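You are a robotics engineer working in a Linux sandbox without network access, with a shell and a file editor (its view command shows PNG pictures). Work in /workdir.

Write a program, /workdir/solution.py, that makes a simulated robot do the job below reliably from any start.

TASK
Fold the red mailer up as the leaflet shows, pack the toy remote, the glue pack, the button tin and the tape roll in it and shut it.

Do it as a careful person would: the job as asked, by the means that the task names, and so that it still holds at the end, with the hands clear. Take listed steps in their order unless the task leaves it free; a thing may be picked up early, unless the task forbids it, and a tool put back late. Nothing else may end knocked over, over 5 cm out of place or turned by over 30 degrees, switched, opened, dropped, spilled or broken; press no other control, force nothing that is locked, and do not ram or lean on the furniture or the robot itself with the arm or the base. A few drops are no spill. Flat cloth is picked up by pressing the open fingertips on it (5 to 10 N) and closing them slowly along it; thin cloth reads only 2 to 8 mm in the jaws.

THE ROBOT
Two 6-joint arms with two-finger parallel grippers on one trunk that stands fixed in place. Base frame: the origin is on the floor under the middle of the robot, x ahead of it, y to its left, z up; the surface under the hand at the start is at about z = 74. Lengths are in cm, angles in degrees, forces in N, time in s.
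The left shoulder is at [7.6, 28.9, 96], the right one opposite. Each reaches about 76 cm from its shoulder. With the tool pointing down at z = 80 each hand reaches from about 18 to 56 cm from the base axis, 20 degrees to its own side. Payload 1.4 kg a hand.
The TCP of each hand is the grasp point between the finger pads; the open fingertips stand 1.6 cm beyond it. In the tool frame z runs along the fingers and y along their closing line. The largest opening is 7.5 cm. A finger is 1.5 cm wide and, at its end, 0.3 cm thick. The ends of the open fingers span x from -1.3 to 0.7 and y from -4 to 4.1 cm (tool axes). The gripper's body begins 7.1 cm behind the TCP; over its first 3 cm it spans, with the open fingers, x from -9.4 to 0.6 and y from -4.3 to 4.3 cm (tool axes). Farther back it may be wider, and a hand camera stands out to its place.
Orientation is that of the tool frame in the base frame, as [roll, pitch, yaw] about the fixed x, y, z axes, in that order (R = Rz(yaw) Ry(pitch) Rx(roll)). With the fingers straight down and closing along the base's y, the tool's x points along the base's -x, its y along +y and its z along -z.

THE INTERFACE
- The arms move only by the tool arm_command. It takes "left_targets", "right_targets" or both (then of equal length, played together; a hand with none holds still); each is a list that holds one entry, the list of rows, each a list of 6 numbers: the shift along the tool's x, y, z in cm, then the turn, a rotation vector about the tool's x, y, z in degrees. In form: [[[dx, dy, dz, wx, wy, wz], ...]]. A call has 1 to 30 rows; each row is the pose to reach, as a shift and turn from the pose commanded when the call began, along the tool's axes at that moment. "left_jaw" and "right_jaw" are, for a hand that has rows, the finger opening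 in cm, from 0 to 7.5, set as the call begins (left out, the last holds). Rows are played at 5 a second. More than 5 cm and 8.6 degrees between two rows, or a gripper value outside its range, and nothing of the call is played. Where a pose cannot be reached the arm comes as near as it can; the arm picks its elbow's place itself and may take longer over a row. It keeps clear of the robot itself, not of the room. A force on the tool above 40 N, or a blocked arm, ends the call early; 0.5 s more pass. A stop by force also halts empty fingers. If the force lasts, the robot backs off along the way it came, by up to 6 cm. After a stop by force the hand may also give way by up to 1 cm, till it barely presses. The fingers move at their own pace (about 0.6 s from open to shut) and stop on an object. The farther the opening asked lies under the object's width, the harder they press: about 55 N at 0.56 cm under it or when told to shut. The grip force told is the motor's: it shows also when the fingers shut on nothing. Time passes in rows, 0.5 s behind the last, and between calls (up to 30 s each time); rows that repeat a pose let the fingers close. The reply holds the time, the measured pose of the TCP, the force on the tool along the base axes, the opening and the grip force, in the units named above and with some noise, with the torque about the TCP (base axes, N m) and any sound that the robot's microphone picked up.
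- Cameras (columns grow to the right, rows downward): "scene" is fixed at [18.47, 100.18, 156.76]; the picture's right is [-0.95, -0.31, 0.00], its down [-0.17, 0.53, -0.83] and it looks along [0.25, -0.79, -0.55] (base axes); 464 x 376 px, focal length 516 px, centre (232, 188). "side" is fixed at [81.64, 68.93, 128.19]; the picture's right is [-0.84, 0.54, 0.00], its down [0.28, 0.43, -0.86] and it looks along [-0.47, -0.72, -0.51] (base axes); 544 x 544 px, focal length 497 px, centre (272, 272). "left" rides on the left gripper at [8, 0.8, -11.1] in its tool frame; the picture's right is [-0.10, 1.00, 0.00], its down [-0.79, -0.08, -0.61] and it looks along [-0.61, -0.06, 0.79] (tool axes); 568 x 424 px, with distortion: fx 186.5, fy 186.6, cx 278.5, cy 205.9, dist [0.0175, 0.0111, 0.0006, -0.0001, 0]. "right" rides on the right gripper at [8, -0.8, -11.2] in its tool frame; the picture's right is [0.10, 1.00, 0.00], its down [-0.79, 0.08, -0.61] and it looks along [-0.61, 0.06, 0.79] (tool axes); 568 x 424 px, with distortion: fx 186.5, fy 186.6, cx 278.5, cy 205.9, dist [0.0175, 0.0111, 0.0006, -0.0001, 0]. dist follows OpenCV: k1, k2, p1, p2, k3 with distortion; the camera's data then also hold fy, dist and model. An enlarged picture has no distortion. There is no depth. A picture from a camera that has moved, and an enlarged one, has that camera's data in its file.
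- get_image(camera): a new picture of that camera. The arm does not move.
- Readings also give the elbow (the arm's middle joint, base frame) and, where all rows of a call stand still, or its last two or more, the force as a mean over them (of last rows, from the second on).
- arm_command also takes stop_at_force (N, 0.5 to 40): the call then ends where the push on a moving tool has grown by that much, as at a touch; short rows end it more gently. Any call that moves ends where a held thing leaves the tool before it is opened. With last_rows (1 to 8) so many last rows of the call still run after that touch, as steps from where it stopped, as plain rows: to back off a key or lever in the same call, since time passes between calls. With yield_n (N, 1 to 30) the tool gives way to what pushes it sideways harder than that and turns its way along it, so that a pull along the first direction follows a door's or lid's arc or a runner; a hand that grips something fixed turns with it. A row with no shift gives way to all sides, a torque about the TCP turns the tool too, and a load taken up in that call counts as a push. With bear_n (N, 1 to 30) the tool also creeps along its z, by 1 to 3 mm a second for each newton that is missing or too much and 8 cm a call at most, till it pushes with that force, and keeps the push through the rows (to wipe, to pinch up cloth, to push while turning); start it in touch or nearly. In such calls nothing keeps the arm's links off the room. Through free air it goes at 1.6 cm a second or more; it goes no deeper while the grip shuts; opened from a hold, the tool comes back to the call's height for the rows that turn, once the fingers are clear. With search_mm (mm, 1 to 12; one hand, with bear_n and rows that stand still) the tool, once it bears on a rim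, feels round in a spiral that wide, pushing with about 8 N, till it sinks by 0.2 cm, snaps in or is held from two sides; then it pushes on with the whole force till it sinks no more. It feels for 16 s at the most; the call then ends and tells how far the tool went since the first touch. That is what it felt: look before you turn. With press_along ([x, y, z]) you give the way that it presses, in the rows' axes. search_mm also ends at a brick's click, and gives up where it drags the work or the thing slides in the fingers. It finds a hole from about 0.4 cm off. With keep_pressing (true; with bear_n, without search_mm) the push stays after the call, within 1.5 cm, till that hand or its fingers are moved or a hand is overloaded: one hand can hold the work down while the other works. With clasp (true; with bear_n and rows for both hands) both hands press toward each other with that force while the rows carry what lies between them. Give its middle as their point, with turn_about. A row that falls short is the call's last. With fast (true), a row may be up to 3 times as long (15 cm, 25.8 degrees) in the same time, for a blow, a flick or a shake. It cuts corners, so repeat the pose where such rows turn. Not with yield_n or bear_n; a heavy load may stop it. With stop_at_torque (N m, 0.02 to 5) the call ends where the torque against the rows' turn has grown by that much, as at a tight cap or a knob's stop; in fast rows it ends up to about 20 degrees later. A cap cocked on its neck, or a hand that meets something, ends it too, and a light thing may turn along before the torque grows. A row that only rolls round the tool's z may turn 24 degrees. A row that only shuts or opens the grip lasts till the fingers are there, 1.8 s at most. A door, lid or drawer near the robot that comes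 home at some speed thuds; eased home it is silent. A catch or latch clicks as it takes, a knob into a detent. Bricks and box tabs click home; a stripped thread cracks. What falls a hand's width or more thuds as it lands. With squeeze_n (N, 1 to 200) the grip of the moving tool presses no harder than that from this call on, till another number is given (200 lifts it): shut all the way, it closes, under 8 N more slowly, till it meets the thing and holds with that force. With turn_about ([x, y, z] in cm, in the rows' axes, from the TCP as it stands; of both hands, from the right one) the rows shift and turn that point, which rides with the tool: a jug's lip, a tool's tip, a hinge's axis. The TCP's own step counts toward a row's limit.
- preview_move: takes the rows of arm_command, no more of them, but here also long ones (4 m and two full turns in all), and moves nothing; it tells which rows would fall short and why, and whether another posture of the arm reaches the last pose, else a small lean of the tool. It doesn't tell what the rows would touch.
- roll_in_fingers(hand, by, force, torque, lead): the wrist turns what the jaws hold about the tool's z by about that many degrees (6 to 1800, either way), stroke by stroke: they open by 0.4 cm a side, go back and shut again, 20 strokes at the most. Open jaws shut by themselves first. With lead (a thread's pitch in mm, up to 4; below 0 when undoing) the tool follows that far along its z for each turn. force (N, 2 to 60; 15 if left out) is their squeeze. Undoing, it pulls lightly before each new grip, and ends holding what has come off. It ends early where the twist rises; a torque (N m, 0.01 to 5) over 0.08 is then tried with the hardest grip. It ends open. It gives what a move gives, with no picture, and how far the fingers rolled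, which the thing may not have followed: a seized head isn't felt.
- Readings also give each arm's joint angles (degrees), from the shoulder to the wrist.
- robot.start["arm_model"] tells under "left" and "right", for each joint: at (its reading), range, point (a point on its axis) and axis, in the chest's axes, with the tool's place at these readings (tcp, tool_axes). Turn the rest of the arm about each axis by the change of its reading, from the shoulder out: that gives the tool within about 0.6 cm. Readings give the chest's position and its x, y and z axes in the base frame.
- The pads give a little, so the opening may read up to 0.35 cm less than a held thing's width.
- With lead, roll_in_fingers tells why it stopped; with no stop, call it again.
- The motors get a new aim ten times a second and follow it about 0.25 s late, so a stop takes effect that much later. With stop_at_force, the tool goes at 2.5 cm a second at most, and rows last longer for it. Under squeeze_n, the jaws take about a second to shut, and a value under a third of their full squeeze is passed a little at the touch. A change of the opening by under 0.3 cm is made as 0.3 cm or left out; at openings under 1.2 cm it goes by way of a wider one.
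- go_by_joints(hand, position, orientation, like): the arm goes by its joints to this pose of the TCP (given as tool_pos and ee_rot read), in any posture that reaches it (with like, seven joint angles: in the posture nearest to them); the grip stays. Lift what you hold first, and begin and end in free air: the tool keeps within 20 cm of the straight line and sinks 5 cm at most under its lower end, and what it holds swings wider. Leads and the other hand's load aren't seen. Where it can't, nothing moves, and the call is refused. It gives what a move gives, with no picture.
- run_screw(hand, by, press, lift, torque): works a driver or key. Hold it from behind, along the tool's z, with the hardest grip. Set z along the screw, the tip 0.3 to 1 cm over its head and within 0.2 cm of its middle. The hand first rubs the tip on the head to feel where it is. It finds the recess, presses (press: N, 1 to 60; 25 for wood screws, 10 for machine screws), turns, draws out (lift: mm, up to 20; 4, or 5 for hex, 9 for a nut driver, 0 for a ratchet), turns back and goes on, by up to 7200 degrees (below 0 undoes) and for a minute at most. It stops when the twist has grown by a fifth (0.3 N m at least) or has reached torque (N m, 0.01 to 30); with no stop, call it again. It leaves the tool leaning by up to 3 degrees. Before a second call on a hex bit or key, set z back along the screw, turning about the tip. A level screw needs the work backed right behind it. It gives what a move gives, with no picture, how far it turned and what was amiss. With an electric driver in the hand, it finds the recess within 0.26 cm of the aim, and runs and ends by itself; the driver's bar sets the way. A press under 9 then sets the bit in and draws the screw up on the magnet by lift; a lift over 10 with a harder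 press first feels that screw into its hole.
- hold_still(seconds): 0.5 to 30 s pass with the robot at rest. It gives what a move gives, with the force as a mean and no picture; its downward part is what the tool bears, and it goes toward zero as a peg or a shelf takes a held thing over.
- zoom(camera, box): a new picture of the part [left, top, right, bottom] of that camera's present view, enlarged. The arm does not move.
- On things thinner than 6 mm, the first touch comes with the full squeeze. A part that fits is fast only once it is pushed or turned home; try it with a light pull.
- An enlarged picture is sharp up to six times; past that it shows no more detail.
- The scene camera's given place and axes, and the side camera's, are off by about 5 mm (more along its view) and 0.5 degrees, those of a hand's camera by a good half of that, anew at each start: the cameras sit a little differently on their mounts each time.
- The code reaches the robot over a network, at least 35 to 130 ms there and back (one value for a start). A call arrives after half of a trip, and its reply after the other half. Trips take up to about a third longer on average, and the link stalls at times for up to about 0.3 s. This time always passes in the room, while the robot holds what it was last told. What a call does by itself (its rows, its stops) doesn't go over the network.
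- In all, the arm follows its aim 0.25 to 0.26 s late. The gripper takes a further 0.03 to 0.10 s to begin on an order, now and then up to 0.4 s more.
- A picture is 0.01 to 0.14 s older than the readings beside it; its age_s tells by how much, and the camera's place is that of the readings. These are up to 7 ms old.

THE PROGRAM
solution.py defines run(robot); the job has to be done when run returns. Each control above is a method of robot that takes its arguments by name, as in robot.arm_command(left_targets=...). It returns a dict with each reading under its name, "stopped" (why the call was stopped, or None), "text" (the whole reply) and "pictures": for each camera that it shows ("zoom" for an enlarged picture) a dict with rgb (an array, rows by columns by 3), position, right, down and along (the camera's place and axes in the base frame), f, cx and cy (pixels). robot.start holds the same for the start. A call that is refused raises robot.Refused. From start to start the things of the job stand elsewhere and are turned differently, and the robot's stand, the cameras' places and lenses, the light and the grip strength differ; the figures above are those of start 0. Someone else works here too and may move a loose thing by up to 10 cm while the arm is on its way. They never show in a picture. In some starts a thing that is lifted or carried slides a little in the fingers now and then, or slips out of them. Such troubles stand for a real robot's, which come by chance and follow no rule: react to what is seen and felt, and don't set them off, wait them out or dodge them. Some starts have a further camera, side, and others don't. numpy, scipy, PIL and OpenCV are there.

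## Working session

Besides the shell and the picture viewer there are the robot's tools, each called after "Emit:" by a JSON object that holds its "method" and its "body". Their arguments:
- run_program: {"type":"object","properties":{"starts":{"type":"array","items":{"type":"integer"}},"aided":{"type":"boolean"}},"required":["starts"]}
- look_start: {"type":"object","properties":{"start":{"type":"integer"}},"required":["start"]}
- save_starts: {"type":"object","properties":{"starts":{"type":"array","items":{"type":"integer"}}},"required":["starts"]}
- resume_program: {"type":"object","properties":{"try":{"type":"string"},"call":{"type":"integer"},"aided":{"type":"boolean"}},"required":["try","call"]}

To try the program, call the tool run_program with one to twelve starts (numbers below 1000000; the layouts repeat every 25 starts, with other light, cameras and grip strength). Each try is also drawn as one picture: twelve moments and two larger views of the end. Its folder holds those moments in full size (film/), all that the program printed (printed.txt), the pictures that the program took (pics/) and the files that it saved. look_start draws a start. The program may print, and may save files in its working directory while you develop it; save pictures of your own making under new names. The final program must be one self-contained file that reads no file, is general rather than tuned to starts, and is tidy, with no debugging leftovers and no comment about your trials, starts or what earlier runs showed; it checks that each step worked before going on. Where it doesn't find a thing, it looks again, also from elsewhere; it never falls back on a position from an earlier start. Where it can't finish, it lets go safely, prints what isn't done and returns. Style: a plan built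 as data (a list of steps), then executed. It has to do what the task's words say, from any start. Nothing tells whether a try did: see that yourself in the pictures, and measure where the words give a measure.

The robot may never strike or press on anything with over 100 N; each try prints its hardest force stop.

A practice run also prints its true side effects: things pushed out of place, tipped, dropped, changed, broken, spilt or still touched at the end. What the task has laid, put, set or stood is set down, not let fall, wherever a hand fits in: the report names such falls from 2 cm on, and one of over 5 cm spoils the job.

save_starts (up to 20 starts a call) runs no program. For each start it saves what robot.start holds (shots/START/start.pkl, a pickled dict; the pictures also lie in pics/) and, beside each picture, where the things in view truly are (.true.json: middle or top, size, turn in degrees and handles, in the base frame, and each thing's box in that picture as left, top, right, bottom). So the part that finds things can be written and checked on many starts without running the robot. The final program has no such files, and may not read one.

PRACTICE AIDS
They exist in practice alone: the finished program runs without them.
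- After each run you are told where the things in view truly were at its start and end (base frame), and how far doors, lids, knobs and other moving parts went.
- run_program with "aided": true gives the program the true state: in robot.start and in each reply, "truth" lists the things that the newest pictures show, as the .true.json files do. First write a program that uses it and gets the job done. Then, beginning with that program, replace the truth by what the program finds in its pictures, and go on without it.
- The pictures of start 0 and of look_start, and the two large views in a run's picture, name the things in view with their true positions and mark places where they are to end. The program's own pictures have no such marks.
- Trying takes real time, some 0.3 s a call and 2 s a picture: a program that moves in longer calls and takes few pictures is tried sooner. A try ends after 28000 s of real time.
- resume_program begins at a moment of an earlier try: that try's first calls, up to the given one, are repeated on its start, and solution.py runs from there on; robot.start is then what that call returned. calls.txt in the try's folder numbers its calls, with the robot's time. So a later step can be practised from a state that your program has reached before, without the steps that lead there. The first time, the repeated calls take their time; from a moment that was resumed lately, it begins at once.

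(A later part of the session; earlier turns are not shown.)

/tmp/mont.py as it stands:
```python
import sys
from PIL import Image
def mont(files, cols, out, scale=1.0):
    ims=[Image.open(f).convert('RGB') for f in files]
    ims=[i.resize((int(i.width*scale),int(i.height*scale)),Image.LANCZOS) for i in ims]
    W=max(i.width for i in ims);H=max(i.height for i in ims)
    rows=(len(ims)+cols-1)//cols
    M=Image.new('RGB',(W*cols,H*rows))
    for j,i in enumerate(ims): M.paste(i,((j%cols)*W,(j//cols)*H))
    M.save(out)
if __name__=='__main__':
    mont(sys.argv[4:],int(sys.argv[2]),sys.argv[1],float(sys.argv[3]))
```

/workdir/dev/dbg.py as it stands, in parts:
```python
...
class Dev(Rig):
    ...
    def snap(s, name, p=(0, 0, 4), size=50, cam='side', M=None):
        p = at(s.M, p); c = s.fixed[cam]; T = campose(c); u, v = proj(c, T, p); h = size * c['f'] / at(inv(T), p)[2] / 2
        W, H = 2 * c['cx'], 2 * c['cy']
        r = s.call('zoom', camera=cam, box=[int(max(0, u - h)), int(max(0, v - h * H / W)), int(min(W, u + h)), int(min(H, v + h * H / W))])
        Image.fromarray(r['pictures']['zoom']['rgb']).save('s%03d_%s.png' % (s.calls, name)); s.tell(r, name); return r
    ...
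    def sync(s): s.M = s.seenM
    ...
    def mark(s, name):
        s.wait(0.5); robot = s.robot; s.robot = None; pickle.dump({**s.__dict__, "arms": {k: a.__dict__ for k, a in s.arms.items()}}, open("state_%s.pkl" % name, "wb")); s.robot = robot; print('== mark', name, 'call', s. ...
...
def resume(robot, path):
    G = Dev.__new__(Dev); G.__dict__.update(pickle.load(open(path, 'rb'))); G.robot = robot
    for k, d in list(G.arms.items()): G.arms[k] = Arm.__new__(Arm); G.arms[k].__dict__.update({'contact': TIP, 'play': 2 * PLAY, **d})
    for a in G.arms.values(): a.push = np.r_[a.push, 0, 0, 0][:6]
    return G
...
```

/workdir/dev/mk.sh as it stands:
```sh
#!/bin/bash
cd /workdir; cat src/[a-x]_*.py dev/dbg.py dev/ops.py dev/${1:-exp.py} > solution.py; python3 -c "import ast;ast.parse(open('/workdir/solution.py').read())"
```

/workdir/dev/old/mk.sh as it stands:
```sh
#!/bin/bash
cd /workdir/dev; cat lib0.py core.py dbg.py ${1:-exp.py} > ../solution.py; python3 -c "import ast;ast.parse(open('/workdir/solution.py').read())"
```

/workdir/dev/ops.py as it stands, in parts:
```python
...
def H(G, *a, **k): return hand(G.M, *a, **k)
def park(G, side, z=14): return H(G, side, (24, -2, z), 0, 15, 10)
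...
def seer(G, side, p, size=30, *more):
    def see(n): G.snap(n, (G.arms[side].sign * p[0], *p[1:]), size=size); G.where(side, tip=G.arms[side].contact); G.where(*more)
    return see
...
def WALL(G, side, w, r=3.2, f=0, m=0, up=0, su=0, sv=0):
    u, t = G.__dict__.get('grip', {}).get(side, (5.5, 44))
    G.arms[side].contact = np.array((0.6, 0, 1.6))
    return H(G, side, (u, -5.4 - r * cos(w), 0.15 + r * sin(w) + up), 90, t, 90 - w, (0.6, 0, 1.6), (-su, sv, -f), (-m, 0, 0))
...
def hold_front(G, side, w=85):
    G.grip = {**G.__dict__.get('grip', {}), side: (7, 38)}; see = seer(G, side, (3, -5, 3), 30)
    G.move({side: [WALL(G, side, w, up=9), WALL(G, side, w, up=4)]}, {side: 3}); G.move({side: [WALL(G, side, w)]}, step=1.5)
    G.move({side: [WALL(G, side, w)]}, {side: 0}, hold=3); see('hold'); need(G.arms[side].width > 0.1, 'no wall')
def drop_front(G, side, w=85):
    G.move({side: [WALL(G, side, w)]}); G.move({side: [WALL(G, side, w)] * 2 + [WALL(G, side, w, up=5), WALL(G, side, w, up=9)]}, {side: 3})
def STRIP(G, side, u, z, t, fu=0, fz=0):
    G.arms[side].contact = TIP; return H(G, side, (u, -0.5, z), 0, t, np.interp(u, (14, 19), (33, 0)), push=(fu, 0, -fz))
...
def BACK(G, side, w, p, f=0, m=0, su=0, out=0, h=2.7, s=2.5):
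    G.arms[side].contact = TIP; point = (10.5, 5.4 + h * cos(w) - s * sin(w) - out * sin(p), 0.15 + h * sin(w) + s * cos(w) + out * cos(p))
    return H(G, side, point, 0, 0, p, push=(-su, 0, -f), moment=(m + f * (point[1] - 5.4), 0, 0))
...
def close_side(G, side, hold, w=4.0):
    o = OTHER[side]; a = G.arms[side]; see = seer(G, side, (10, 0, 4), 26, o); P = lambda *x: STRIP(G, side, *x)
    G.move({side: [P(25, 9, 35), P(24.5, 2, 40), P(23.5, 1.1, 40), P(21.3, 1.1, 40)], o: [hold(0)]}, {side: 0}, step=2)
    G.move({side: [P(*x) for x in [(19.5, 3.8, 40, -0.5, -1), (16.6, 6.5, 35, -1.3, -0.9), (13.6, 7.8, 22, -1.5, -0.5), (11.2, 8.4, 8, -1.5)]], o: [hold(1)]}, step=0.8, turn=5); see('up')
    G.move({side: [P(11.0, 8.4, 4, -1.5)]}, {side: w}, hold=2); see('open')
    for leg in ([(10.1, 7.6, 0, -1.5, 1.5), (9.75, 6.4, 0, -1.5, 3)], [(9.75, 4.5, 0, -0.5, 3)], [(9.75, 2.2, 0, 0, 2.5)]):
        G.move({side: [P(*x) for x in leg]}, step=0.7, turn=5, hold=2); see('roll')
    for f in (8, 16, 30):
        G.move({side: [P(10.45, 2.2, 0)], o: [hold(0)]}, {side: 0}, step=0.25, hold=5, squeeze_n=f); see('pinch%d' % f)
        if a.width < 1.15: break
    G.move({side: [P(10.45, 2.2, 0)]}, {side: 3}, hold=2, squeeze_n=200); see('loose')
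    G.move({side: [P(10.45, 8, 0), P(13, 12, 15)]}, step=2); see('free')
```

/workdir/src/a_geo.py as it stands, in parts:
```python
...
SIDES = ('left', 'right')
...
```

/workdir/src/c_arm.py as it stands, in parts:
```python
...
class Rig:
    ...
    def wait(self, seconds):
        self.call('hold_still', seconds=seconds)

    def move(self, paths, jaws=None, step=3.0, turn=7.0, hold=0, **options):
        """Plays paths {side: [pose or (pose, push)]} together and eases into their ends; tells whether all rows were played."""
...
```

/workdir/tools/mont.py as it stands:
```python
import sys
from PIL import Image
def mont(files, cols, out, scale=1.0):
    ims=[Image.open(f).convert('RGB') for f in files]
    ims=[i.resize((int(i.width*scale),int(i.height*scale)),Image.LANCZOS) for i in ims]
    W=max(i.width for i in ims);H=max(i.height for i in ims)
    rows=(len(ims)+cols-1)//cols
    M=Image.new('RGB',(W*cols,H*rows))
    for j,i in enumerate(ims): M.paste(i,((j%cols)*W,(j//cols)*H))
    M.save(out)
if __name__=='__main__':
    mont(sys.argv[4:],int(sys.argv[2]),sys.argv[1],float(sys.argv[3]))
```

Emit:
{"method": "resume_program", "body": {"try": "054_start9", "call": 145, "aided": true}}

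```text
start 9: the program ran to its end; ended at 284 s after 22 calls; force stops 0; side effects: mailer left back ear is still touched; picture: runs/055_start9/film.png
truly, at the start (base frame, cm): red mailer middle [42.2, 4.6, 74.1], turned -92.0 degrees; toy remote middle [46.3, 36.3, 75.7], turned -5.0 degrees; red mailer inside top [42.6, 4.6, 74.3], turned -92.0 degrees; glue pack middle [49.2, -38.2, 75.8], turned -130.0 degrees; button tin middle [39.8, -32.4, 75.8], turned -122.0 degrees; tape roll middle [33.4, 37.8, 75.7], turned 83.0 degrees; red mailer right front ear middle [33.6, -8.0, 74.1], turned to -0.0 degrees (shut 90.0, open 0.0); red mailer right wall top middle [41.7, -12.4, 74.1], turned to 0.0 degrees (shut 90.0, open 0.0); red mailer right outer wall middle [41.8, -9.2, 74.1], turned to -0.0 degrees (shut 90.0, open 0.0); red mailer right inner wall middle [41.5, -15.6, 74.1], turned to 0.0 degrees (shut 90.0, open 0.0); red mailer left front ear middle [34.5, 17.7, 74.1], turned to -0.0 degrees (shut 90.0, open 0.0); red mailer front wall middle [34.0, 4.9, 74.1], turned to -0.0 degrees (shut 90.0, open 0.0); red mailer right back ear middle [50.0, -8.6, 74.1], turned to 0.0 degrees (shut 90.0, open 0.0); red mailer left outer wall middle [42.7, 18.3, 74.1], turned to -0.0 degrees (shut 90.0, open 0.0); red mailer left wall top middle [42.8, 21.6, 74.1], turned to 0.0 degrees (shut 90.0, open 0.0); red mailer left inner wall middle [42.9, 24.7, 74.1], turned to 0.0 degrees (shut 90.0, open 0.0)
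truly, at the end (base frame, cm): red mailer middle [38.4, 1.9, 74.2], turned -87.0 degrees; toy remote middle [46.3, 36.3, 75.7], turned -5.0 degrees; red mailer inside top [38.8, 1.9, 74.3], turned -87.0 degrees; glue pack middle [49.2, -38.2, 75.8], turned -130.0 degrees; button tin middle [39.8, -32.4, 75.8], turned -122.0 degrees; tape roll middle [33.4, 37.8, 75.7], turned 83.0 degrees; red mailer left back ear middle [41.0, 12.5, 77.0], turned to 91.8 degrees (shut 90.0, open 0.0); red mailer left front ear middle [34.5, 12.4, 77.2], turned to 85.6 degrees (shut 90.0, open 0.0); red mailer left outer wall middle [37.7, 15.6, 74.3], turned to 2.9 degrees (shut 90.0, open 0.0); red mailer right lid wing middle [44.8, -9.6, 85.3], turned to 0.1 degrees (shut 90.0, open 0.0); red mailer left wall top middle [37.5, 18.8, 74.5], turned to 6.2 degrees (shut 90.0, open 0.0); red mailer left lid wing middle [43.5, 14.0, 85.2], turned to 1.3 degrees (shut 90.0, open 0.0); red mailer right wall top middle [38.9, -8.6, 80.1], turned to 76.9 degrees (shut 90.0, open 0.0); red mailer left inner wall middle [37.4, 22.0, 75.1], turned to 1.3 degrees (shut 90.0, open 0.0); red mailer right outer wall middle [38.9, -8.9, 77.1], turned to 89.6 degrees (shut 90.0, open 0.0); red mailer right inner wall middle [38.9, -8.2, 77.3], turned to 102.2 degrees (shut 90.0, open 0.0)
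truly, parts that move: red mailer right front ear turns from 90 (shut) to 0 (open) degrees: -0 at the start, -0 to 154.1 on the way, 89.5 at the end; red mailer right wall top turns from 90 (shut) to 0 (open) degrees: 0 at the start, 0 to 91.2 on the way, 76.9 at the end; red mailer right outer wall turns from 90 (shut) to 0 (open) degrees: -0 at the start, -0 to 90.4 on the way, 89.6 at the end; red mailer right inner wall turns from 90 (shut) to 0 (open) degrees: 0 at the start, 0 to 106.8 on the way, 102.2 at the end; red mailer left front ear turns from 90 (shut) to 0 (open) degrees: -0 at the start, -0 to 85.6 on the way, 85.6 at the end; red mailer front wall turns from 90 (shut) to 0 (open) degrees: -0 at the start, -0 to 92.6 on the way, 83.2 at the end; red mailer right back ear turns from 90 (shut) to 0 (open) degrees: 0 at the start, 0 to 159.2 on the way, 89.5 at the end; red mailer left outer wall turns from 90 (shut) to 0 (open) degrees: -0 at the start, -0 to 17.9 on the way, 2.9 at the end
.2  1.7  0.9  2.2  0.2 -0.1] F [ 0.4 -0.1  4.1]
   l tip [-10.53   2.92   2.92] goal [-10.5    3.     2.94] P [  1.1   0.4 -12.3] w 0.22 lag [ 0.5  2.4  1.8  6.9 -4.   0.7] F [-0.4  2.  10.2]
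  [156 roll] LFE=86 LBE=92 LO=3 LT=6 LW=1 RFE=90 RBE=90 RO=90 RT=91 RI=56 (38.3, 1.9, 74.1, -88.0, 0)
   r tip [ 8.99 -0.19  2.37] goal [ 9.75 -0.5   2.2 ] P [ 1.2 -1.1 -0.8] w 4.0 lag [ 0.1  1.6  1.1  1.8  0.8 -0.3] F [-1.   0.5  4.9]
   l tip [-10.53   2.92   2.92] goal [-10.5    3.     2.94] P [  1.1   0.4 -12.3] w 0.22 lag [ 0.4  2.4  1.8  6.9 -4.   0.8] F [-0.1  2.1  9.6]
  [158 pinch8] LFE=86 LBE=92 LO=3 LT=6 LW=1 RFE=89 RBE=89 RO=89 RT=91 RI=72 (38.4, 1.9, 74.2, -87.0, 0)
   r tip [ 9.47 -0.09  2.54] goal [10.45 -0.5   2.2 ] P [ 1.9 -1.5  2.5] w 2.05 lag [-0.5 -1.1  0.6  1.   0.7 -1. ] F [-4.3  4.1 -0.5]
   l tip [-10.62   2.83   2.86] goal [-10.5    3.     2.94] P [  0.2   0.6 -12.4] w 0.29 lag [ 0.2  2.5  2.   7.7 -2.6  0.4] F [-0.6  1.7  8.3]
  [160 pinch16] LFE=86 LBE=92 LO=3 LT=6 LW=1 RFE=89 RBE=89 RO=89 RT=89 RI=75 (38.4, 1.9, 74.2, -87.0, 0)
   r tip [ 9.47 -0.07  2.51] goal [10.45 -0.5   2.2 ] P [ 2.  -1.8  3.4] w 1.98 lag [-0.4  0.8  0.3  2.7  2.2 -0.9] F [-3.1  1.4  0.5]
   l tip [-10.59   2.81   2.86] goal [-10.5    3.     2.94] P [  0.1   0.7 -12.5] w 0.25 lag [ 0.1  2.5  2.   7.7 -2.6  0.3] F [-0.   1.4  9.3]
  [162 pinch30] LFE=86 LBE=92 LO=3 LT=6 LW=1 RFE=90 RBE=90 RO=90 RT=73 RI=107 (38.4, 1.9, 74.2, -87.0, 0)
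   r tip [ 9.97 -0.05  2.49] goal [10.45 -0.5   2.2 ] P [ 0.9 -1.2  1.9] w 0.94 lag [-0.3  1.2 -0.2  1.9  1.2 -1.2] F [-0.2 -0.4  0.7]
   l tip [-10.66   2.82   2.84] goal [-10.5    3.     2.94] P [  0.2   0.6 -12.4] w 0.25 lag [ 0.2  2.5  2.   7.6 -2.6  0.3] F [-0.2 -1.8 11.1]
  [164 loose] LFE=86 LBE=92 LO=3 LT=6 LW=1 RFE=90 RBE=90 RO=90 RT=76 RI=103 (38.4, 1.9, 74.2, -87.0, 0)
   r tip [10.43 -0.41  2.32] goal [10.45 -0.5   2.2 ] P [-0.1  0.1 -0.1] w 2.99 lag [-0.1  1.2  0.1  0.8  0.7 -0.4] F [ 1.3 -0.7  1.9]
   l tip [-10.66   2.82   2.84] goal [-10.5    3.     2.94] P [  0.2   0.6 -12.4] w 0.25 lag [ 0.2  2.5  2.   7.6 -2.6  0.3] F [-0.3  0.1  9.9]
  [166 free] LFE=86 LBE=92 LO=3 LT=6 LI=1 LW=1 RO=90 RT=77 RI=102 (38.4, 1.9, 74.2, -87.0, 0)
   r tip [13.02 -0.36 12.08] goal [13.  -0.5 12. ] P [-0.1  0.2 -0.1] w 2.99 lag [-0.2 -1.2  0.9  0.3 -0.7 -0.4] F [-2.2  3.9 -1.1]
   l tip [-10.66   2.82   2.84] goal [-10.5    3.     2.94] P [  0.2   0.6 -12.4] w 0.25 lag [ 0.2  2.5  2.   7.6 -2.6  0.2] F [-0.7  1.1  9.3]
== mark right call 167
```

```bash
cd /workdir; head -14 runs/055_start9/printed.txt; cd runs/055_start9;  python3 ../../tools/mont.py /tmp/m.png 3 0.7 s1*_*.png; tail -25 calls.txt
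```

```text
  [148 up] LFE=86 LBE=92 LO=3 LT=6 RFE=88 RBE=88 RO=80 RT=19 RI=4 (38.4, 1.9, 74.2, -87.0, 0)
   r tip [10.7  -0.38  8.62] goal [11.2 -0.5  8.4] P [-0.8 -0.4  0.7] w 0.0 lag [ 0.5  1.  -1.2  0.5 -0.3  0.8] F [ 5.4 -4.3 -0.1]
   l tip [-10.54   2.91   2.91] goal [-10.5    3.     2.94] P [  1.1   0.4 -12.3] w 0.22 lag [ 0.5  2.4  1.8  6.8 -4.   0.7] F [-2.8  0.9  8.9]
  [150 open] LFE=86 LBE=93 LO=3 LT=6 RFE=90 RBE=90 RO=90 RT=25 RI=6 (38.3, 1.9, 74.2, -88.0, 0)
   r tip [10.94 -0.4   8.51] goal [11.  -0.5  8.4] P [-1.6  0.   0.2] w 4.0 lag [ 0.8  1.  -1.1 -0.3 -0.7  0.9] F [ 4.9 -4.8  0.9]
   l tip [-10.54   2.9    2.91] goal [-10.5    3.     2.94] P [  1.    0.6 -12.5] w 0.22 lag [ 0.4  2.4  1.8  6.7 -4.   0.6] F [-1.6  0.5  9.3]
  [152 roll] LFE=86 LBE=92 LO=3 LT=6 RFE=90 RBE=90 RO=90 RT=79 RI=11 (38.3, 1.9, 74.1, -88.0, 0)
   r tip [ 9.46 -0.45  6.34] goal [ 9.75 -0.5   6.4 ] P [-1.  -0.8 -1.6] w 4.0 lag [ 0.7  1.6  0.8  0.2 -1.   0.7] F [ 2.7 -0.7  5.4]
   l tip [-10.53   2.92   2.93] goal [-10.5    3.     2.94] P [  1.1   0.5 -12.4] w 0.22 lag [ 0.5  2.4  1.8  6.8 -4.   0.7] F [1.1 2.6 9. ]
  [154 roll] LFE=86 LBE=92 LO=3 LT=6 LW=1 RFE=90 RBE=90 RO=90 RT=88 RI=33 (38.3, 1.9, 74.1, -88.0, 0)
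   r tip [ 8.88 -0.09  4.76] goal [ 9.75 -0.5   4.5 ] P [ 0.8 -1.4 -1.2] w 4.0 lag [ 0.2  1.7  0.9  2.2  0.2 -0.1] F [ 0.4 -0.1  4.1]
   l tip [-10.53   2.92   2.92] goal [-10.5    3.     2.94] P [  1.1   0.4 -12.3] w 0.22 lag [ 0.5  2.4  1.8  6.9 -4.   0.7] F [-0.4  2.  10.2]
  [156 roll] LFE=86 LBE=92 LO=3 LT=6 LW=1 RFE=90 RBE=90 RO=90 RT=91 RI=56 (38.3, 1.9, 74.1, -88.0, 0)
   r tip [ 8.99 -0.19  2.37] goal [ 9.75 -0.5   2.2 ] P [ 1.2 -1.1 -0.8] w 4.0 lag [ 0.1  1.6  1.1  1.8  0.8 -0.3] F [-1.   0.5  4.9]
143 254.4 s arm_command
144 254.5 s zoom
145 255.7 s hold_still
146 259.1 s arm_command
147 264.1 s arm_command
148 264.2 s zoom
149 265.9 s arm_command
150 266.0 s zoom
151 268.0 s arm_command
152 268.0 s zoom
153 269.8 s arm_command
154 269.9 s zoom
155 271.8 s arm_command
156 271.9 s zoom
157 274.3 s arm_command
158 274.3 s zoom
159 276.3 s arm_command
160 276.3 s zoom
161 278.3 s arm_command
162 278.4 s zoom
163 279.8 s arm_command
164 279.8 s zoom
165 282.2 s arm_command
166 282.3 s zoom
167 283.5 s hold_still
```

View /tmp/m.png

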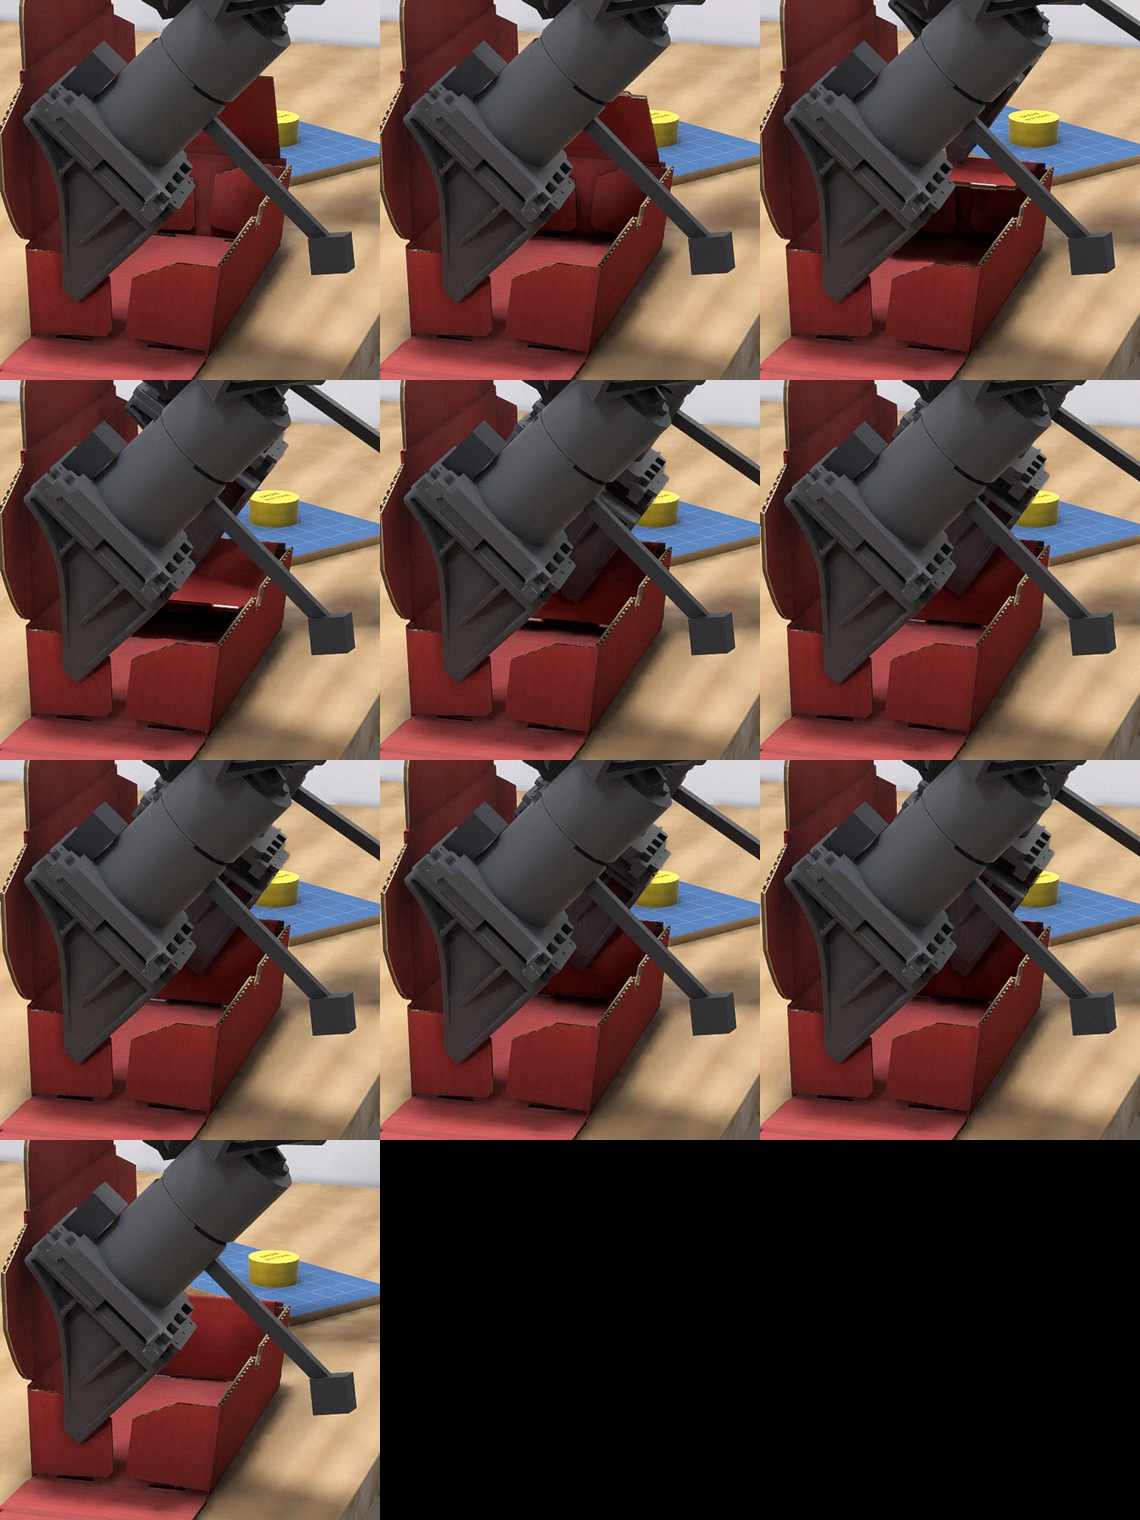

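```bash
cd /workdir; cat >> dev/ops.py <<'E'
def seat(G, side):
    see = seer(G, side, (10, 0, 4), 18); P = lambda *x: STRIP(G, side, *x)
    G.move({side: [P(10.35, 8.5, 0)]}, {side: 0}, hold=2)
    for f in (3, 7, 12):
        G.move({side: [P(10.35, 6.2, 0), P(10.35, 6.15, 0, 0, f)] if f == 3 else [P(10.35, 6.15, 0, 0, f)]}, step=0.7, hold=3); see('seat%d' % f)
    G.wait(3)
    G.move({side: [P(10.35, 6.2, 0), P(10.35, 9, 0)]}, step=1); see('seated')
E
cat > dev/exp.py <<'E'
def run(robot):
    G = resume(robot, '/workdir/runs/055_start9/state_right.pkl'); G.M = G.seenM
    seat(G, 'right')
    hold_front(G, 'right', 84)
    G.move({'right': [WALL(G, 'right', 89, f=12, m=8)], 'left': [BACK(G, 'left', 88, 43)]})
    G.move({'left': [BACK(G, 'left', 88, 43)] * 2 + [BACK(G, 'left', 88, 43, out=6), H(G, 'left', (19, -2, 12), 0, 20, 25)]}, {'left': 3}); G.snap('rel', (-8, 0, 3), 30); G.sync()
    close_side(G, 'left', lambda s: WALL(G, 'right', 89, f=12, m=8, su=s)); seat(G, 'left')
    drop_front(G, 'right'); G.move({k: park(G, k) for k in SIDES}); G.snap('tray', (0, 0, 6), 36); G.snap('tray', (0, 0, 6), 36, 'scene'); G.mark('tray')
E
sed -i 's/for f in (8, 16, 30):/for f in (25, 40, 200):/' dev/ops.py
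bash dev/mk.sh; GAP=3 python3 dev/dry.py 9 | grep -E "IK|ARMS|Error|BODY|TABLE|mark"
```

```text
== mark tray call 217
```

Emit:
{"method": "resume_program", "body": {"try": "055_start9", "call": 167, "aided": true}}

```text
start 9: the program ran to its end; ended at 359 s after 54 calls; force stops 0; side effects: none; picture: runs/056_start9/film.png
truly, at the start (base frame, cm): red mailer middle [42.2, 4.6, 74.1], turned -92.0 degrees; toy remote middle [46.3, 36.3, 75.7], turned -5.0 degrees; red mailer inside top [42.6, 4.6, 74.3], turned -92.0 degrees; glue pack middle [49.2, -38.2, 75.8], turned -130.0 degrees; button tin middle [39.8, -32.4, 75.8], turned -122.0 degrees; tape roll middle [33.4, 37.8, 75.7], turned 83.0 degrees; red mailer right front ear middle [33.6, -8.0, 74.1], turned to -0.0 degrees (shut 90.0, open 0.0); red mailer right wall top middle [41.7, -12.4, 74.1], turned to 0.0 degrees (shut 90.0, open 0.0); red mailer right outer wall middle [41.8, -9.2, 74.1], turned to -0.0 degrees (shut 90.0, open 0.0); red mailer right inner wall middle [41.5, -15.6, 74.1], turned to 0.0 degrees (shut 90.0, open 0.0); red mailer left front ear middle [34.5, 17.7, 74.1], turned to -0.0 degrees (shut 90.0, open 0.0); red mailer front wall middle [34.0, 4.9, 74.1], turned to -0.0 degrees (shut 90.0, open 0.0); red mailer right back ear middle [50.0, -8.6, 74.1], turned to 0.0 degrees (shut 90.0, open 0.0); red mailer left outer wall middle [42.7, 18.3, 74.1], turned to -0.0 degrees (shut 90.0, open 0.0); red mailer left wall top middle [42.8, 21.6, 74.1], turned to 0.0 degrees (shut 90.0, open 0.0); red mailer left inner wall middle [42.9, 24.7, 74.1], turned to 0.0 degrees (shut 90.0, open 0.0)
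truly, at the end (base frame, cm): red mailer middle [38.0, 1.8, 74.1], turned -86.0 degrees; toy remote middle [46.3, 36.3, 75.7], turned -5.0 degrees; red mailer inside top [38.4, 1.8, 74.3], turned -86.0 degrees; glue pack middle [49.2, -38.2, 75.8], turned -130.0 degrees; button tin middle [39.8, -32.4, 75.8], turned -122.0 degrees; tape roll middle [33.4, 37.8, 75.7], turned 83.0 degrees; red mailer left wall top middle [37.0, 16.4, 78.8], turned to 56.1 degrees (shut 90.0, open 0.0); red mailer left lid wing middle [42.8, 14.0, 85.3], turned to 1.3 degrees (shut 90.0, open 0.0); red mailer left inner wall middle [37.2, 14.0, 80.8], turned to 40.7 degrees (shut 90.0, open 0.0); red mailer right lid wing middle [44.5, -9.6, 85.3], turned to 0.1 degrees (shut 90.0, open 0.0); red mailer right wall top middle [38.8, -8.7, 80.0], turned to 80.5 degrees (shut 90.0, open 0.0); red mailer left outer wall middle [37.1, 14.6, 76.3], turned to 47.9 degrees (shut 90.0, open 0.0); red mailer right outer wall middle [38.8, -9.0, 77.1], turned to 89.6 degrees (shut 90.0, open 0.0); red mailer left front ear middle [34.2, 12.2, 76.9], turned to 85.9 degrees (shut 90.0, open 0.0); red mailer right front ear middle [35.7, -8.9, 76.9], turned to 89.5 degrees (shut 90.0, open 0.0); red mailer right inner wall middle [38.7, -8.3, 77.2], turned to 98.7 degrees (shut 90.0, open 0.0)
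truly, parts that move: red mailer right front ear turns from 90 (shut) to 0 (open) degrees: -0 at the start, -0 to 90.2 on the way, 89.5 at the end; red mailer right wall top turns from 90 (shut) to 0 (open) degrees: 0 at the start, 0 to 91.2 on the way, 80.5 at the end; red mailer right outer wall turns from 90 (shut) to 0 (open) degrees: -0 at the start, -0 to 90.4 on the way, 89.6 at the end; red mailer right inner wall turns from 90 (shut) to 0 (open) degrees: 0 at the start, 0 to 106.8 on the way, 98.7 at the end; red mailer left front ear turns from 90 (shut) to 0 (open) degrees: -0 at the start, -0 to 90 on the way, 85.9 at the end; red mailer front wall turns from 90 (shut) to 0 (open) degrees: -0 at the start, -0 to 89.7 on the way, 89.7 at the end; red mailer right back ear turns from 90 (shut) to 0 (open) degrees: 0 at the start, 0 to 90.3 on the way, 89.5 at the end; red mailer left outer wall turns from 90 (shut) to 0 (open) degrees: -0 at the start, -0 to 90.4 on the way, 47.9 at the end
.2 -1. ]
   r tip [ 6.59 -5.46  3.85] goal [ 6.53 -5.46  3.72] P [ -1.1   0.1 -14. ] w 0.29 lag [ 0.   3.5  2.   4.1  4.1 -0.7] F [ 1.3 -2.2 13.9]
  [201 pinch200] front=90 LFE=89 LBE=89 LO=89 LT=87 LI=78 RFE=90 RO=90 RT=80 RI=99 (38.4, 1.8, 74.2, -86.0, 0)
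   l tip [-10.    -0.29   2.35] goal [-10.45  -0.5    2.2 ] P [-1.  -1.3  2.9] w 1.87 lag [-0.1 -1.1 -1.   1.8  1.6 -1. ] F [-1.9 -0.2 -0.2]
   r tip [ 6.57 -5.48  3.86] goal [ 6.53 -5.46  3.72] P [ -1.2   0.2 -14.2] w 0.25 lag [ 0.   3.5  2.   4.1  4.2 -0.7] F [ 1.4 -0.8 14.7]
  [203 loose] front=90 LFE=89 LBE=89 LO=88 LT=86 LI=70 RFE=90 RO=90 RT=80 RI=99 (38.4, 1.8, 74.2, -86.0, 0)
   l tip [-9.88 -0.27  2.44] goal [-10.45  -0.5    2.2 ] P [-0.9 -0.5  1.2] w 2.95 lag [ 0.  -0.5 -0.7  1.5  1.6 -0.9] F [-0.  -0.6 -2.1]
   r tip [ 6.57 -5.46  3.85] goal [ 6.53 -5.46  3.72] P [ -1.    0.1 -13.9] w 0.25 lag [ 0.   3.5  2.   4.1  4.2 -0.7] F [ 0.7 -1.1 14.1]
  [205 free] front=90 LFE=86 LT=56 LI=41 LW=1 RFE=90 RBE=90 RO=90 RT=80 RI=99 (38.4, 1.8, 74.2, -86.0, 0)
   l tip [-12.89  -0.36  12.05] goal [-13.   -0.5  12. ] P [-0.5 -1.1  1.9] w 2.95 lag [-0.8 -1.1  0.7  0.4 -1.2 -0.8] F [ 1.9  2.8 -0.5]
   r tip [ 6.57 -5.46  3.85] goal [ 6.53 -5.46  3.72] P [ -1.1   0.1 -14. ] w 0.25 lag [ 0.   3.5  2.   4.1  4.2 -0.6] F [ 0.3 -2.  13.6]
  [208 seat3] LFE=86 LBE=87 LO=46 LT=70 LI=50 LW=1 RFE=90 RO=90 RT=80 RI=99 (38.4, 1.8, 74.1, -86.0, 0)
   l tip [-10.2   -0.46   6.2 ] goal [-10.35  -0.5    6.15] P [-0.2 -0.3 -2.5] w 0.0 lag [ 0.2  1.6  1.1  1.  -0.2 -0.1] F [-1.1  1.1  6.6]
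  [210 seat7] LFE=86 LBE=87 LO=46 LT=70 LI=50 LW=1 RFE=90 RO=90 RT=80 RI=99 (38.4, 1.8, 74.1, -86.0, 0)
   l tip [-10.07  -0.37   6.26] goal [-10.35  -0.5    6.15] P [-0.2 -0.2 -6.6] w 0.0 lag [ 0.2  2.5  1.8  3.7 -1.3  0. ] F [-0.4  0.8  8.8]
  [212 seat12] LFE=86 LBE=87 LO=46 LT=70 LI=50 LW=1 RFE=90 RO=90 RT=80 RI=99 (38.4, 1.8, 74.1, -86.0, 0)
   l tip [-10.    -0.31   6.3 ] goal [-10.35  -0.5    6.15] P [ -0.3  -0.1 -11.7] w 0.0 lag [ 0.2  3.5  2.6  6.2 -2.8  0.1] F [-0.8 -1.3 15.2]
  [215 seated] front=90 LFE=86 LO=48 LT=56 LI=41 LW=1 RFE=90 RO=90 RT=80 RI=99 (38.4, 1.8, 74.2, -86.0, 0)
   l tip [-10.37  -0.45   9.02] goal [-10.35  -0.5    9.  ] P [ 0.2  0.1 -0.1] w 0.0 lag [ 0.1 -1.3 -0.8  0.6  0.4 -0.4] F [ 0.6  1.  -3.2]
  [219 tray] LFE=86 LO=48 LT=56 LI=41 LW=1 RFE=90 RO=90 RT=80 RI=99 (38.0, 1.8, 74.1, -86.0, 0)
  [220 tray] LFE=86 LO=48 LT=56 LI=41 LW=1 RFE=90 RO=90 RT=80 RI=99 (38.0, 1.8, 74.1, -86.0, 0)
== mark tray call 221
```

```bash
cd /workdir; head -56 runs/056_start9/printed.txt; cd runs/056_start9;  python3 ../../tools/mont.py /tmp/m.png 4 0.6 s17[0-9]_seat*.png s18*_*.png s19*_*.png s20[1-5]*.png
```

```text
  !! call 169 heard: click, click
  [170 seat3] LFE=86 LBE=92 LO=3 LT=6 RFE=90 RBE=90 RO=90 RT=80 RI=99 (38.4, 1.9, 74.1, -87.0, 0)
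   r tip [10.33 -0.43  6.31] goal [10.35 -0.5   6.15] P [-0.2  0.4 -3.5] w 0.0 lag [ 0.4  1.8  1.5  0.6 -0.1  0.5] F [-0.3  0.5  8.9]
  [172 seat7] LFE=86 LBE=92 LO=3 LT=6 RFE=90 RBE=90 RO=90 RT=80 RI=99 (38.4, 1.9, 74.1, -87.0, 0)
   r tip [10.2  -0.35  6.37] goal [10.35 -0.5   6.15] P [-0.2  0.5 -7.9] w 0.0 lag [ 0.4  2.8  2.1  3.5 -0.9  0.6] F [ 1.5  0.8 10.6]
  [174 seat12] LFE=86 LBE=92 LO=3 LT=6 RFE=90 RBE=90 RO=90 RT=80 RI=99 (38.4, 1.9, 74.1, -87.0, 0)
   r tip [10.13 -0.31  6.45] goal [10.35 -0.5   6.15] P [ -0.1   0.5 -13. ] w 0.0 lag [ 0.3  3.9  3.   6.1 -2.1  0.5] F [ 0.6  1.4 14.6]
  [177 seated] LFE=86 LBE=92 LO=3 LT=6 LW=1 RFE=90 RO=90 RT=80 RI=99 (38.4, 1.9, 74.2, -87.0, 0)
   r tip [10.36 -0.44  9.  ] goal [10.35 -0.5   9.  ] P [-0.2  0.   0. ] w 0.0 lag [ 0.2 -1.3 -0.9  0.7  0.3  0.2] F [ 0.2 -0.3 -4.4]
  [181 hold] front=85 LFE=86 LBE=92 LO=3 LT=6 LW=1 RFE=89 RO=90 RT=80 RI=99 (38.4, 1.9, 74.2, -87.0, 0)
   r tip [ 6.93 -5.95  3.35] goal [ 7.   -5.73  3.33] P [0.3 0.2 0.2] w 0.25 lag [ 0.1  1.1 -1.   1.  -0.6 -1.3] F [ 1.4 -3.1  1.2]
  [184 rel] front=89 LT=6 LI=1 LW=1 RFE=90 RBE=90 RO=90 RT=80 RI=99 (38.4, 1.9, 74.2, -87.0, 0)
  [187 up] front=89 LFE=89 LO=86 LT=15 LI=4 LW=1 RFE=90 RO=90 RT=80 RI=99 (38.4, 1.8, 74.1, -87.0, 0)
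   l tip [-10.64  -0.26   8.54] goal [-11.2  -0.5   8.4] P [ 0.4 -0.9  1.7] w 0.0 lag [ 0.6  0.6 -1.1  0.5 -0.1  0.8] F [-4.4 -3.5  0.6]
   r tip [ 6.56 -5.5   3.83] goal [ 6.53 -5.46  3.72] P [ -1.7   0.1 -13.4] w 0.25 lag [ 0.1  3.5  1.7  3.5  2.8 -1.1] F [ 0.8 -3.2 13.3]
  [189 open] front=90 LFE=90 LO=90 LT=26 LI=10 LW=1 RFE=90 RO=90 RT=80 RI=99 (38.4, 1.8, 74.1, -87.0, 0)
   l tip [-11.28  -0.37   8.43] goal [-11.   -0.5   8.4] P [ 1.8 -0.5  1. ] w 4.0 lag [ 1.1  0.9 -1.2 -0.6 -0.8  1.4] F [-7.2 -2.8  0.9]
   r tip [ 6.56 -5.49  3.83] goal [ 6.53 -5.46  3.72] P [ -1.7   0.1 -13.4] w 0.25 lag [ 0.1  3.5  1.7  3.4  2.8 -1.1] F [ 1.3 -2.9 13.3]
  [191 roll] LFE=90 LBE=90 LO=90 LT=79 LI=11 LW=1 RFE=90 RO=90 RT=80 RI=99 (38.4, 1.8, 74.1, -87.0, 0)
   l tip [-9.8  -0.49  6.23] goal [-9.75 -0.5   6.4 ] P [ 1.4 -1.1 -1.3] w 4.0 lag [ 0.7  1.4  0.5 -0.2 -1.6  0.9] F [-3.1  0.7  4.2]
   r tip [ 6.56 -5.5   3.83] goal [ 6.53 -5.46  3.72] P [ -1.9   0.1 -13.8] w 0.25 lag [ 0.1  3.5  1.7  3.4  2.8 -1.1] F [ 1.1 -1.6 13.3]
  [193 roll] front=90 LFE=90 LBE=90 LO=90 LT=99 LI=19 RFE=90 RO=90 RT=80 RI=99 (38.4, 1.8, 74.1, -87.0, 0)
   l tip [-9.5  -0.33  4.66] goal [-9.75 -0.5   4.5 ] P [ 0.4 -0.2 -3.2] w 4.0 lag [ 0.3  1.6  1.1  0.5 -0.8  0.4] F [-2.   1.5  5.4]
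   r tip [ 6.53 -5.48  3.84] goal [ 6.53 -5.46  3.72] P [ -1.9   0.2 -13.8] w 0.25 lag [ 0.1  3.5  1.8  3.4  2.8 -1.1] F [ 1.4 -2.9 14.4]
  [195 roll] front=90 LFE=90 LBE=90 LO=90 LT=99 LI=41 RFE=90 RO=90 RT=80 RI=99 (38.4, 1.8, 74.1, -87.0, 0)
   l tip [-9.01 -0.14  2.33] goal [-9.75 -0.5   2.2 ] P [-1.1 -1.2 -1.1] w 4.0 lag [0.1 1.3 1.  2.1 0.4 0.1] F [-0.3  1.3  4.3]
   r tip [ 6.53 -5.48  3.84] goal [ 6.53 -5.46  3.72] P [ -1.8   0.2 -13.8] w 0.25 lag [ 0.2  3.4  1.8  3.4  2.8 -1.1] F [ 1.1 -3.4 13.5]
  [197 pinch25] front=90 LFE=89 LBE=89 LO=89 LT=96 LI=65 RFE=90 RO=90 RT=80 RI=99 (38.4, 1.8, 74.2, -86.0, 0)
   l tip [-10.02  -0.22   2.27] goal [-10.45  -0.5    2.2 ] P [-1.2 -1.9  3.9] w 2.09 lag [-0.3 -1.2  0.4  0.5 -0.  -0.9] F [2.2 2.6 0.9]
   r tip [ 6.6  -5.46  3.85] goal [ 6.53 -5.46  3.72] P [ -1.1   0.1 -14. ] w 0.29 lag [ 0.   3.5  2.   4.1  4.1 -0.7] F [ 0.7 -1.  14. ]
  [199 pinch40] front=90 LFE=89 LBE=89 LO=89 LT=92 LI=71 RFE=90 RO=90 RT=80 RI=99 (38.4, 1.8, 74.2, -86.0, 0)
   l tip [-9.93 -0.28  2.33] goal [-10.45  -0.5    2.2 ] P [-1.2 -1.4  3. ] w 1.98 lag [-0.1 -1.2 -0.3  2.1  1.6 -1. ] F [ 0.6  1.2 -1. ]
   r tip [ 6.59 -5.46  3.85] goal [ 6.53 -5.46  3.72] P [ -1.1   0.1 -14. ] w 0.29 lag [ 0.   3.5  2.   4.1  4.1 -0.7] F [ 1.3 -2.2 13.9]
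  [201 pinch200] front=90 LFE=89 LBE=89 LO=89 LT=87 LI=78 RFE=90 RO=90 RT=80 RI=99 (38.4, 1.8, 74.2, -86.0, 0)
   l tip [-10.    -0.29   2.35] goal [-10.45  -0.5    2.2 ] P [-1.  -1.3  2.9] w 1.87 lag [-0.1 -1.1 -1.   1.8  1.6 -1. ] F [-1.9 -0.2 -0.2]
   r tip [ 6.57 -5.48  3.86] goal [ 6.53 -5.46  3.72] P [ -1.2   0.2 -14.2] w 0.25 lag [ 0.   3.5  2.   4.1  4.2 -0.7] F [ 1.4 -0.8 14.7]
  [203 loose] front=90 LFE=89 LBE=89 LO=88 LT=86 LI=70 RFE=90 RO=90 RT=80 RI=99 (38.4, 1.8, 74.2, -86.0, 0)
   l tip [-9.88 -0.27  2.44] goal [-10.45  -0.5    2.2 ] P [-0.9 -0.5  1.2] w 2.95 lag [ 0.  -0.5 -0.7  1.5  1.6 -0.9] F [-0.  -0.6 -2.1]
   r tip [ 6.57 -5.46  3.85] goal [ 6.53 -5.46  3.72] P [ -1.    0.1 -13.9] w 0.25 lag [ 0.   3.5  2.   4.1  4.2 -0.7] F [ 0.7 -1.1 14.1]
  [205 free] front=90 LFE=86 LT=56 LI=41 LW=1 RFE=90 RBE=90 RO=90 RT=80 RI=99 (38.4, 1.8, 74.2, -86.0, 0)
   l tip [-12.89  -0.36  12.05] goal [-13.   -0.5  12. ] P [-0.5 -1.1  1.9] w 2.95 lag [-0.8 -1.1  0.7  0.4 -1.2 -0.8] F [ 1.9  2.8 -0.5]
   r tip [ 6.57 -5.46  3.85] goal [ 6.53 -5.46  3.72] P [ -1.1   0.1 -14. ] w 0.25 lag [ 0.   3.5  2.   4.1  4.2 -0.6] F [ 0.3 -2.  13.6]
  [208 seat3] LFE=86 LBE=87 LO=46 LT=70 LI=50 LW=1 RFE=90 RO=90 RT=80 RI=99 (38.4, 1.8, 74.1, -86.0, 0)
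   l tip [-10.2   -0.46   6.2 ] goal [-10.35  -0.5    6.15] P [-0.2 -0.3 -2.5] w 0.0 lag [ 0.2  1.6  1.1  1.  -0.2 -0.1] F [-1.1  1.1  6.6]
  [210 seat7] LFE=86 LBE=87 LO=46 LT=70 LI=50 LW=1 RFE=90 RO=90 RT=80 RI=99 (38.4, 1.8, 74.1, -86.0, 0)
   l tip [-10.07  -0.37   6.26] goal [-10.35  -0.5    6.15] P [-0.2 -0.2 -6.6] w 0.0 lag [ 0.2  2.5  1.8  3.7 -1.3  0. ] F [-0.4  0.8  8.8]
  [212 seat12] LFE=86 LBE=87 LO=46 LT=70 LI=50 LW=1 RFE=90 RO=90 RT=80 RI=99 (38.4, 1.8, 74.1, -86.0, 0)
   l tip [-10.    -0.31   6.3 ] goal [-10.35  -0.5    6.15] P [ -0.3  -0.1 -11.7] w 0.0 lag [ 0.2  3.5  2.6  6.2 -2.8  0.1] F [-0.8 -1.3 15.2]
  [215 seated] front=90 LFE=86 LO=48 LT=56 LI=41 LW=1 RFE=90 RO=90 RT=80 RI=99 (38.4, 1.8, 74.2, -86.0, 0)
   l tip [-10.37  -0.45   9.02] goal [-10.35  -0.5    9.  ] P [ 0.2  0.1 -0.1] w 0.0 lag [ 0.1 -1.3 -0.8  0.6  0.4 -0.4] F [ 0.6  1.  -3.2]
  [219 tray] LFE=86 LO=48 LT=56 LI=41 LW=1 RFE=90 RO=90 RT=80 RI=99 (38.0, 1.8, 74.1, -86.0, 0)
  [220 tray] LFE=86 LO=48 LT=56 LI=41 LW=1 RFE=90 RO=90 RT=80 RI=99 (38.0, 1.8, 74.1, -86.0, 0)
== mark tray call 221
```

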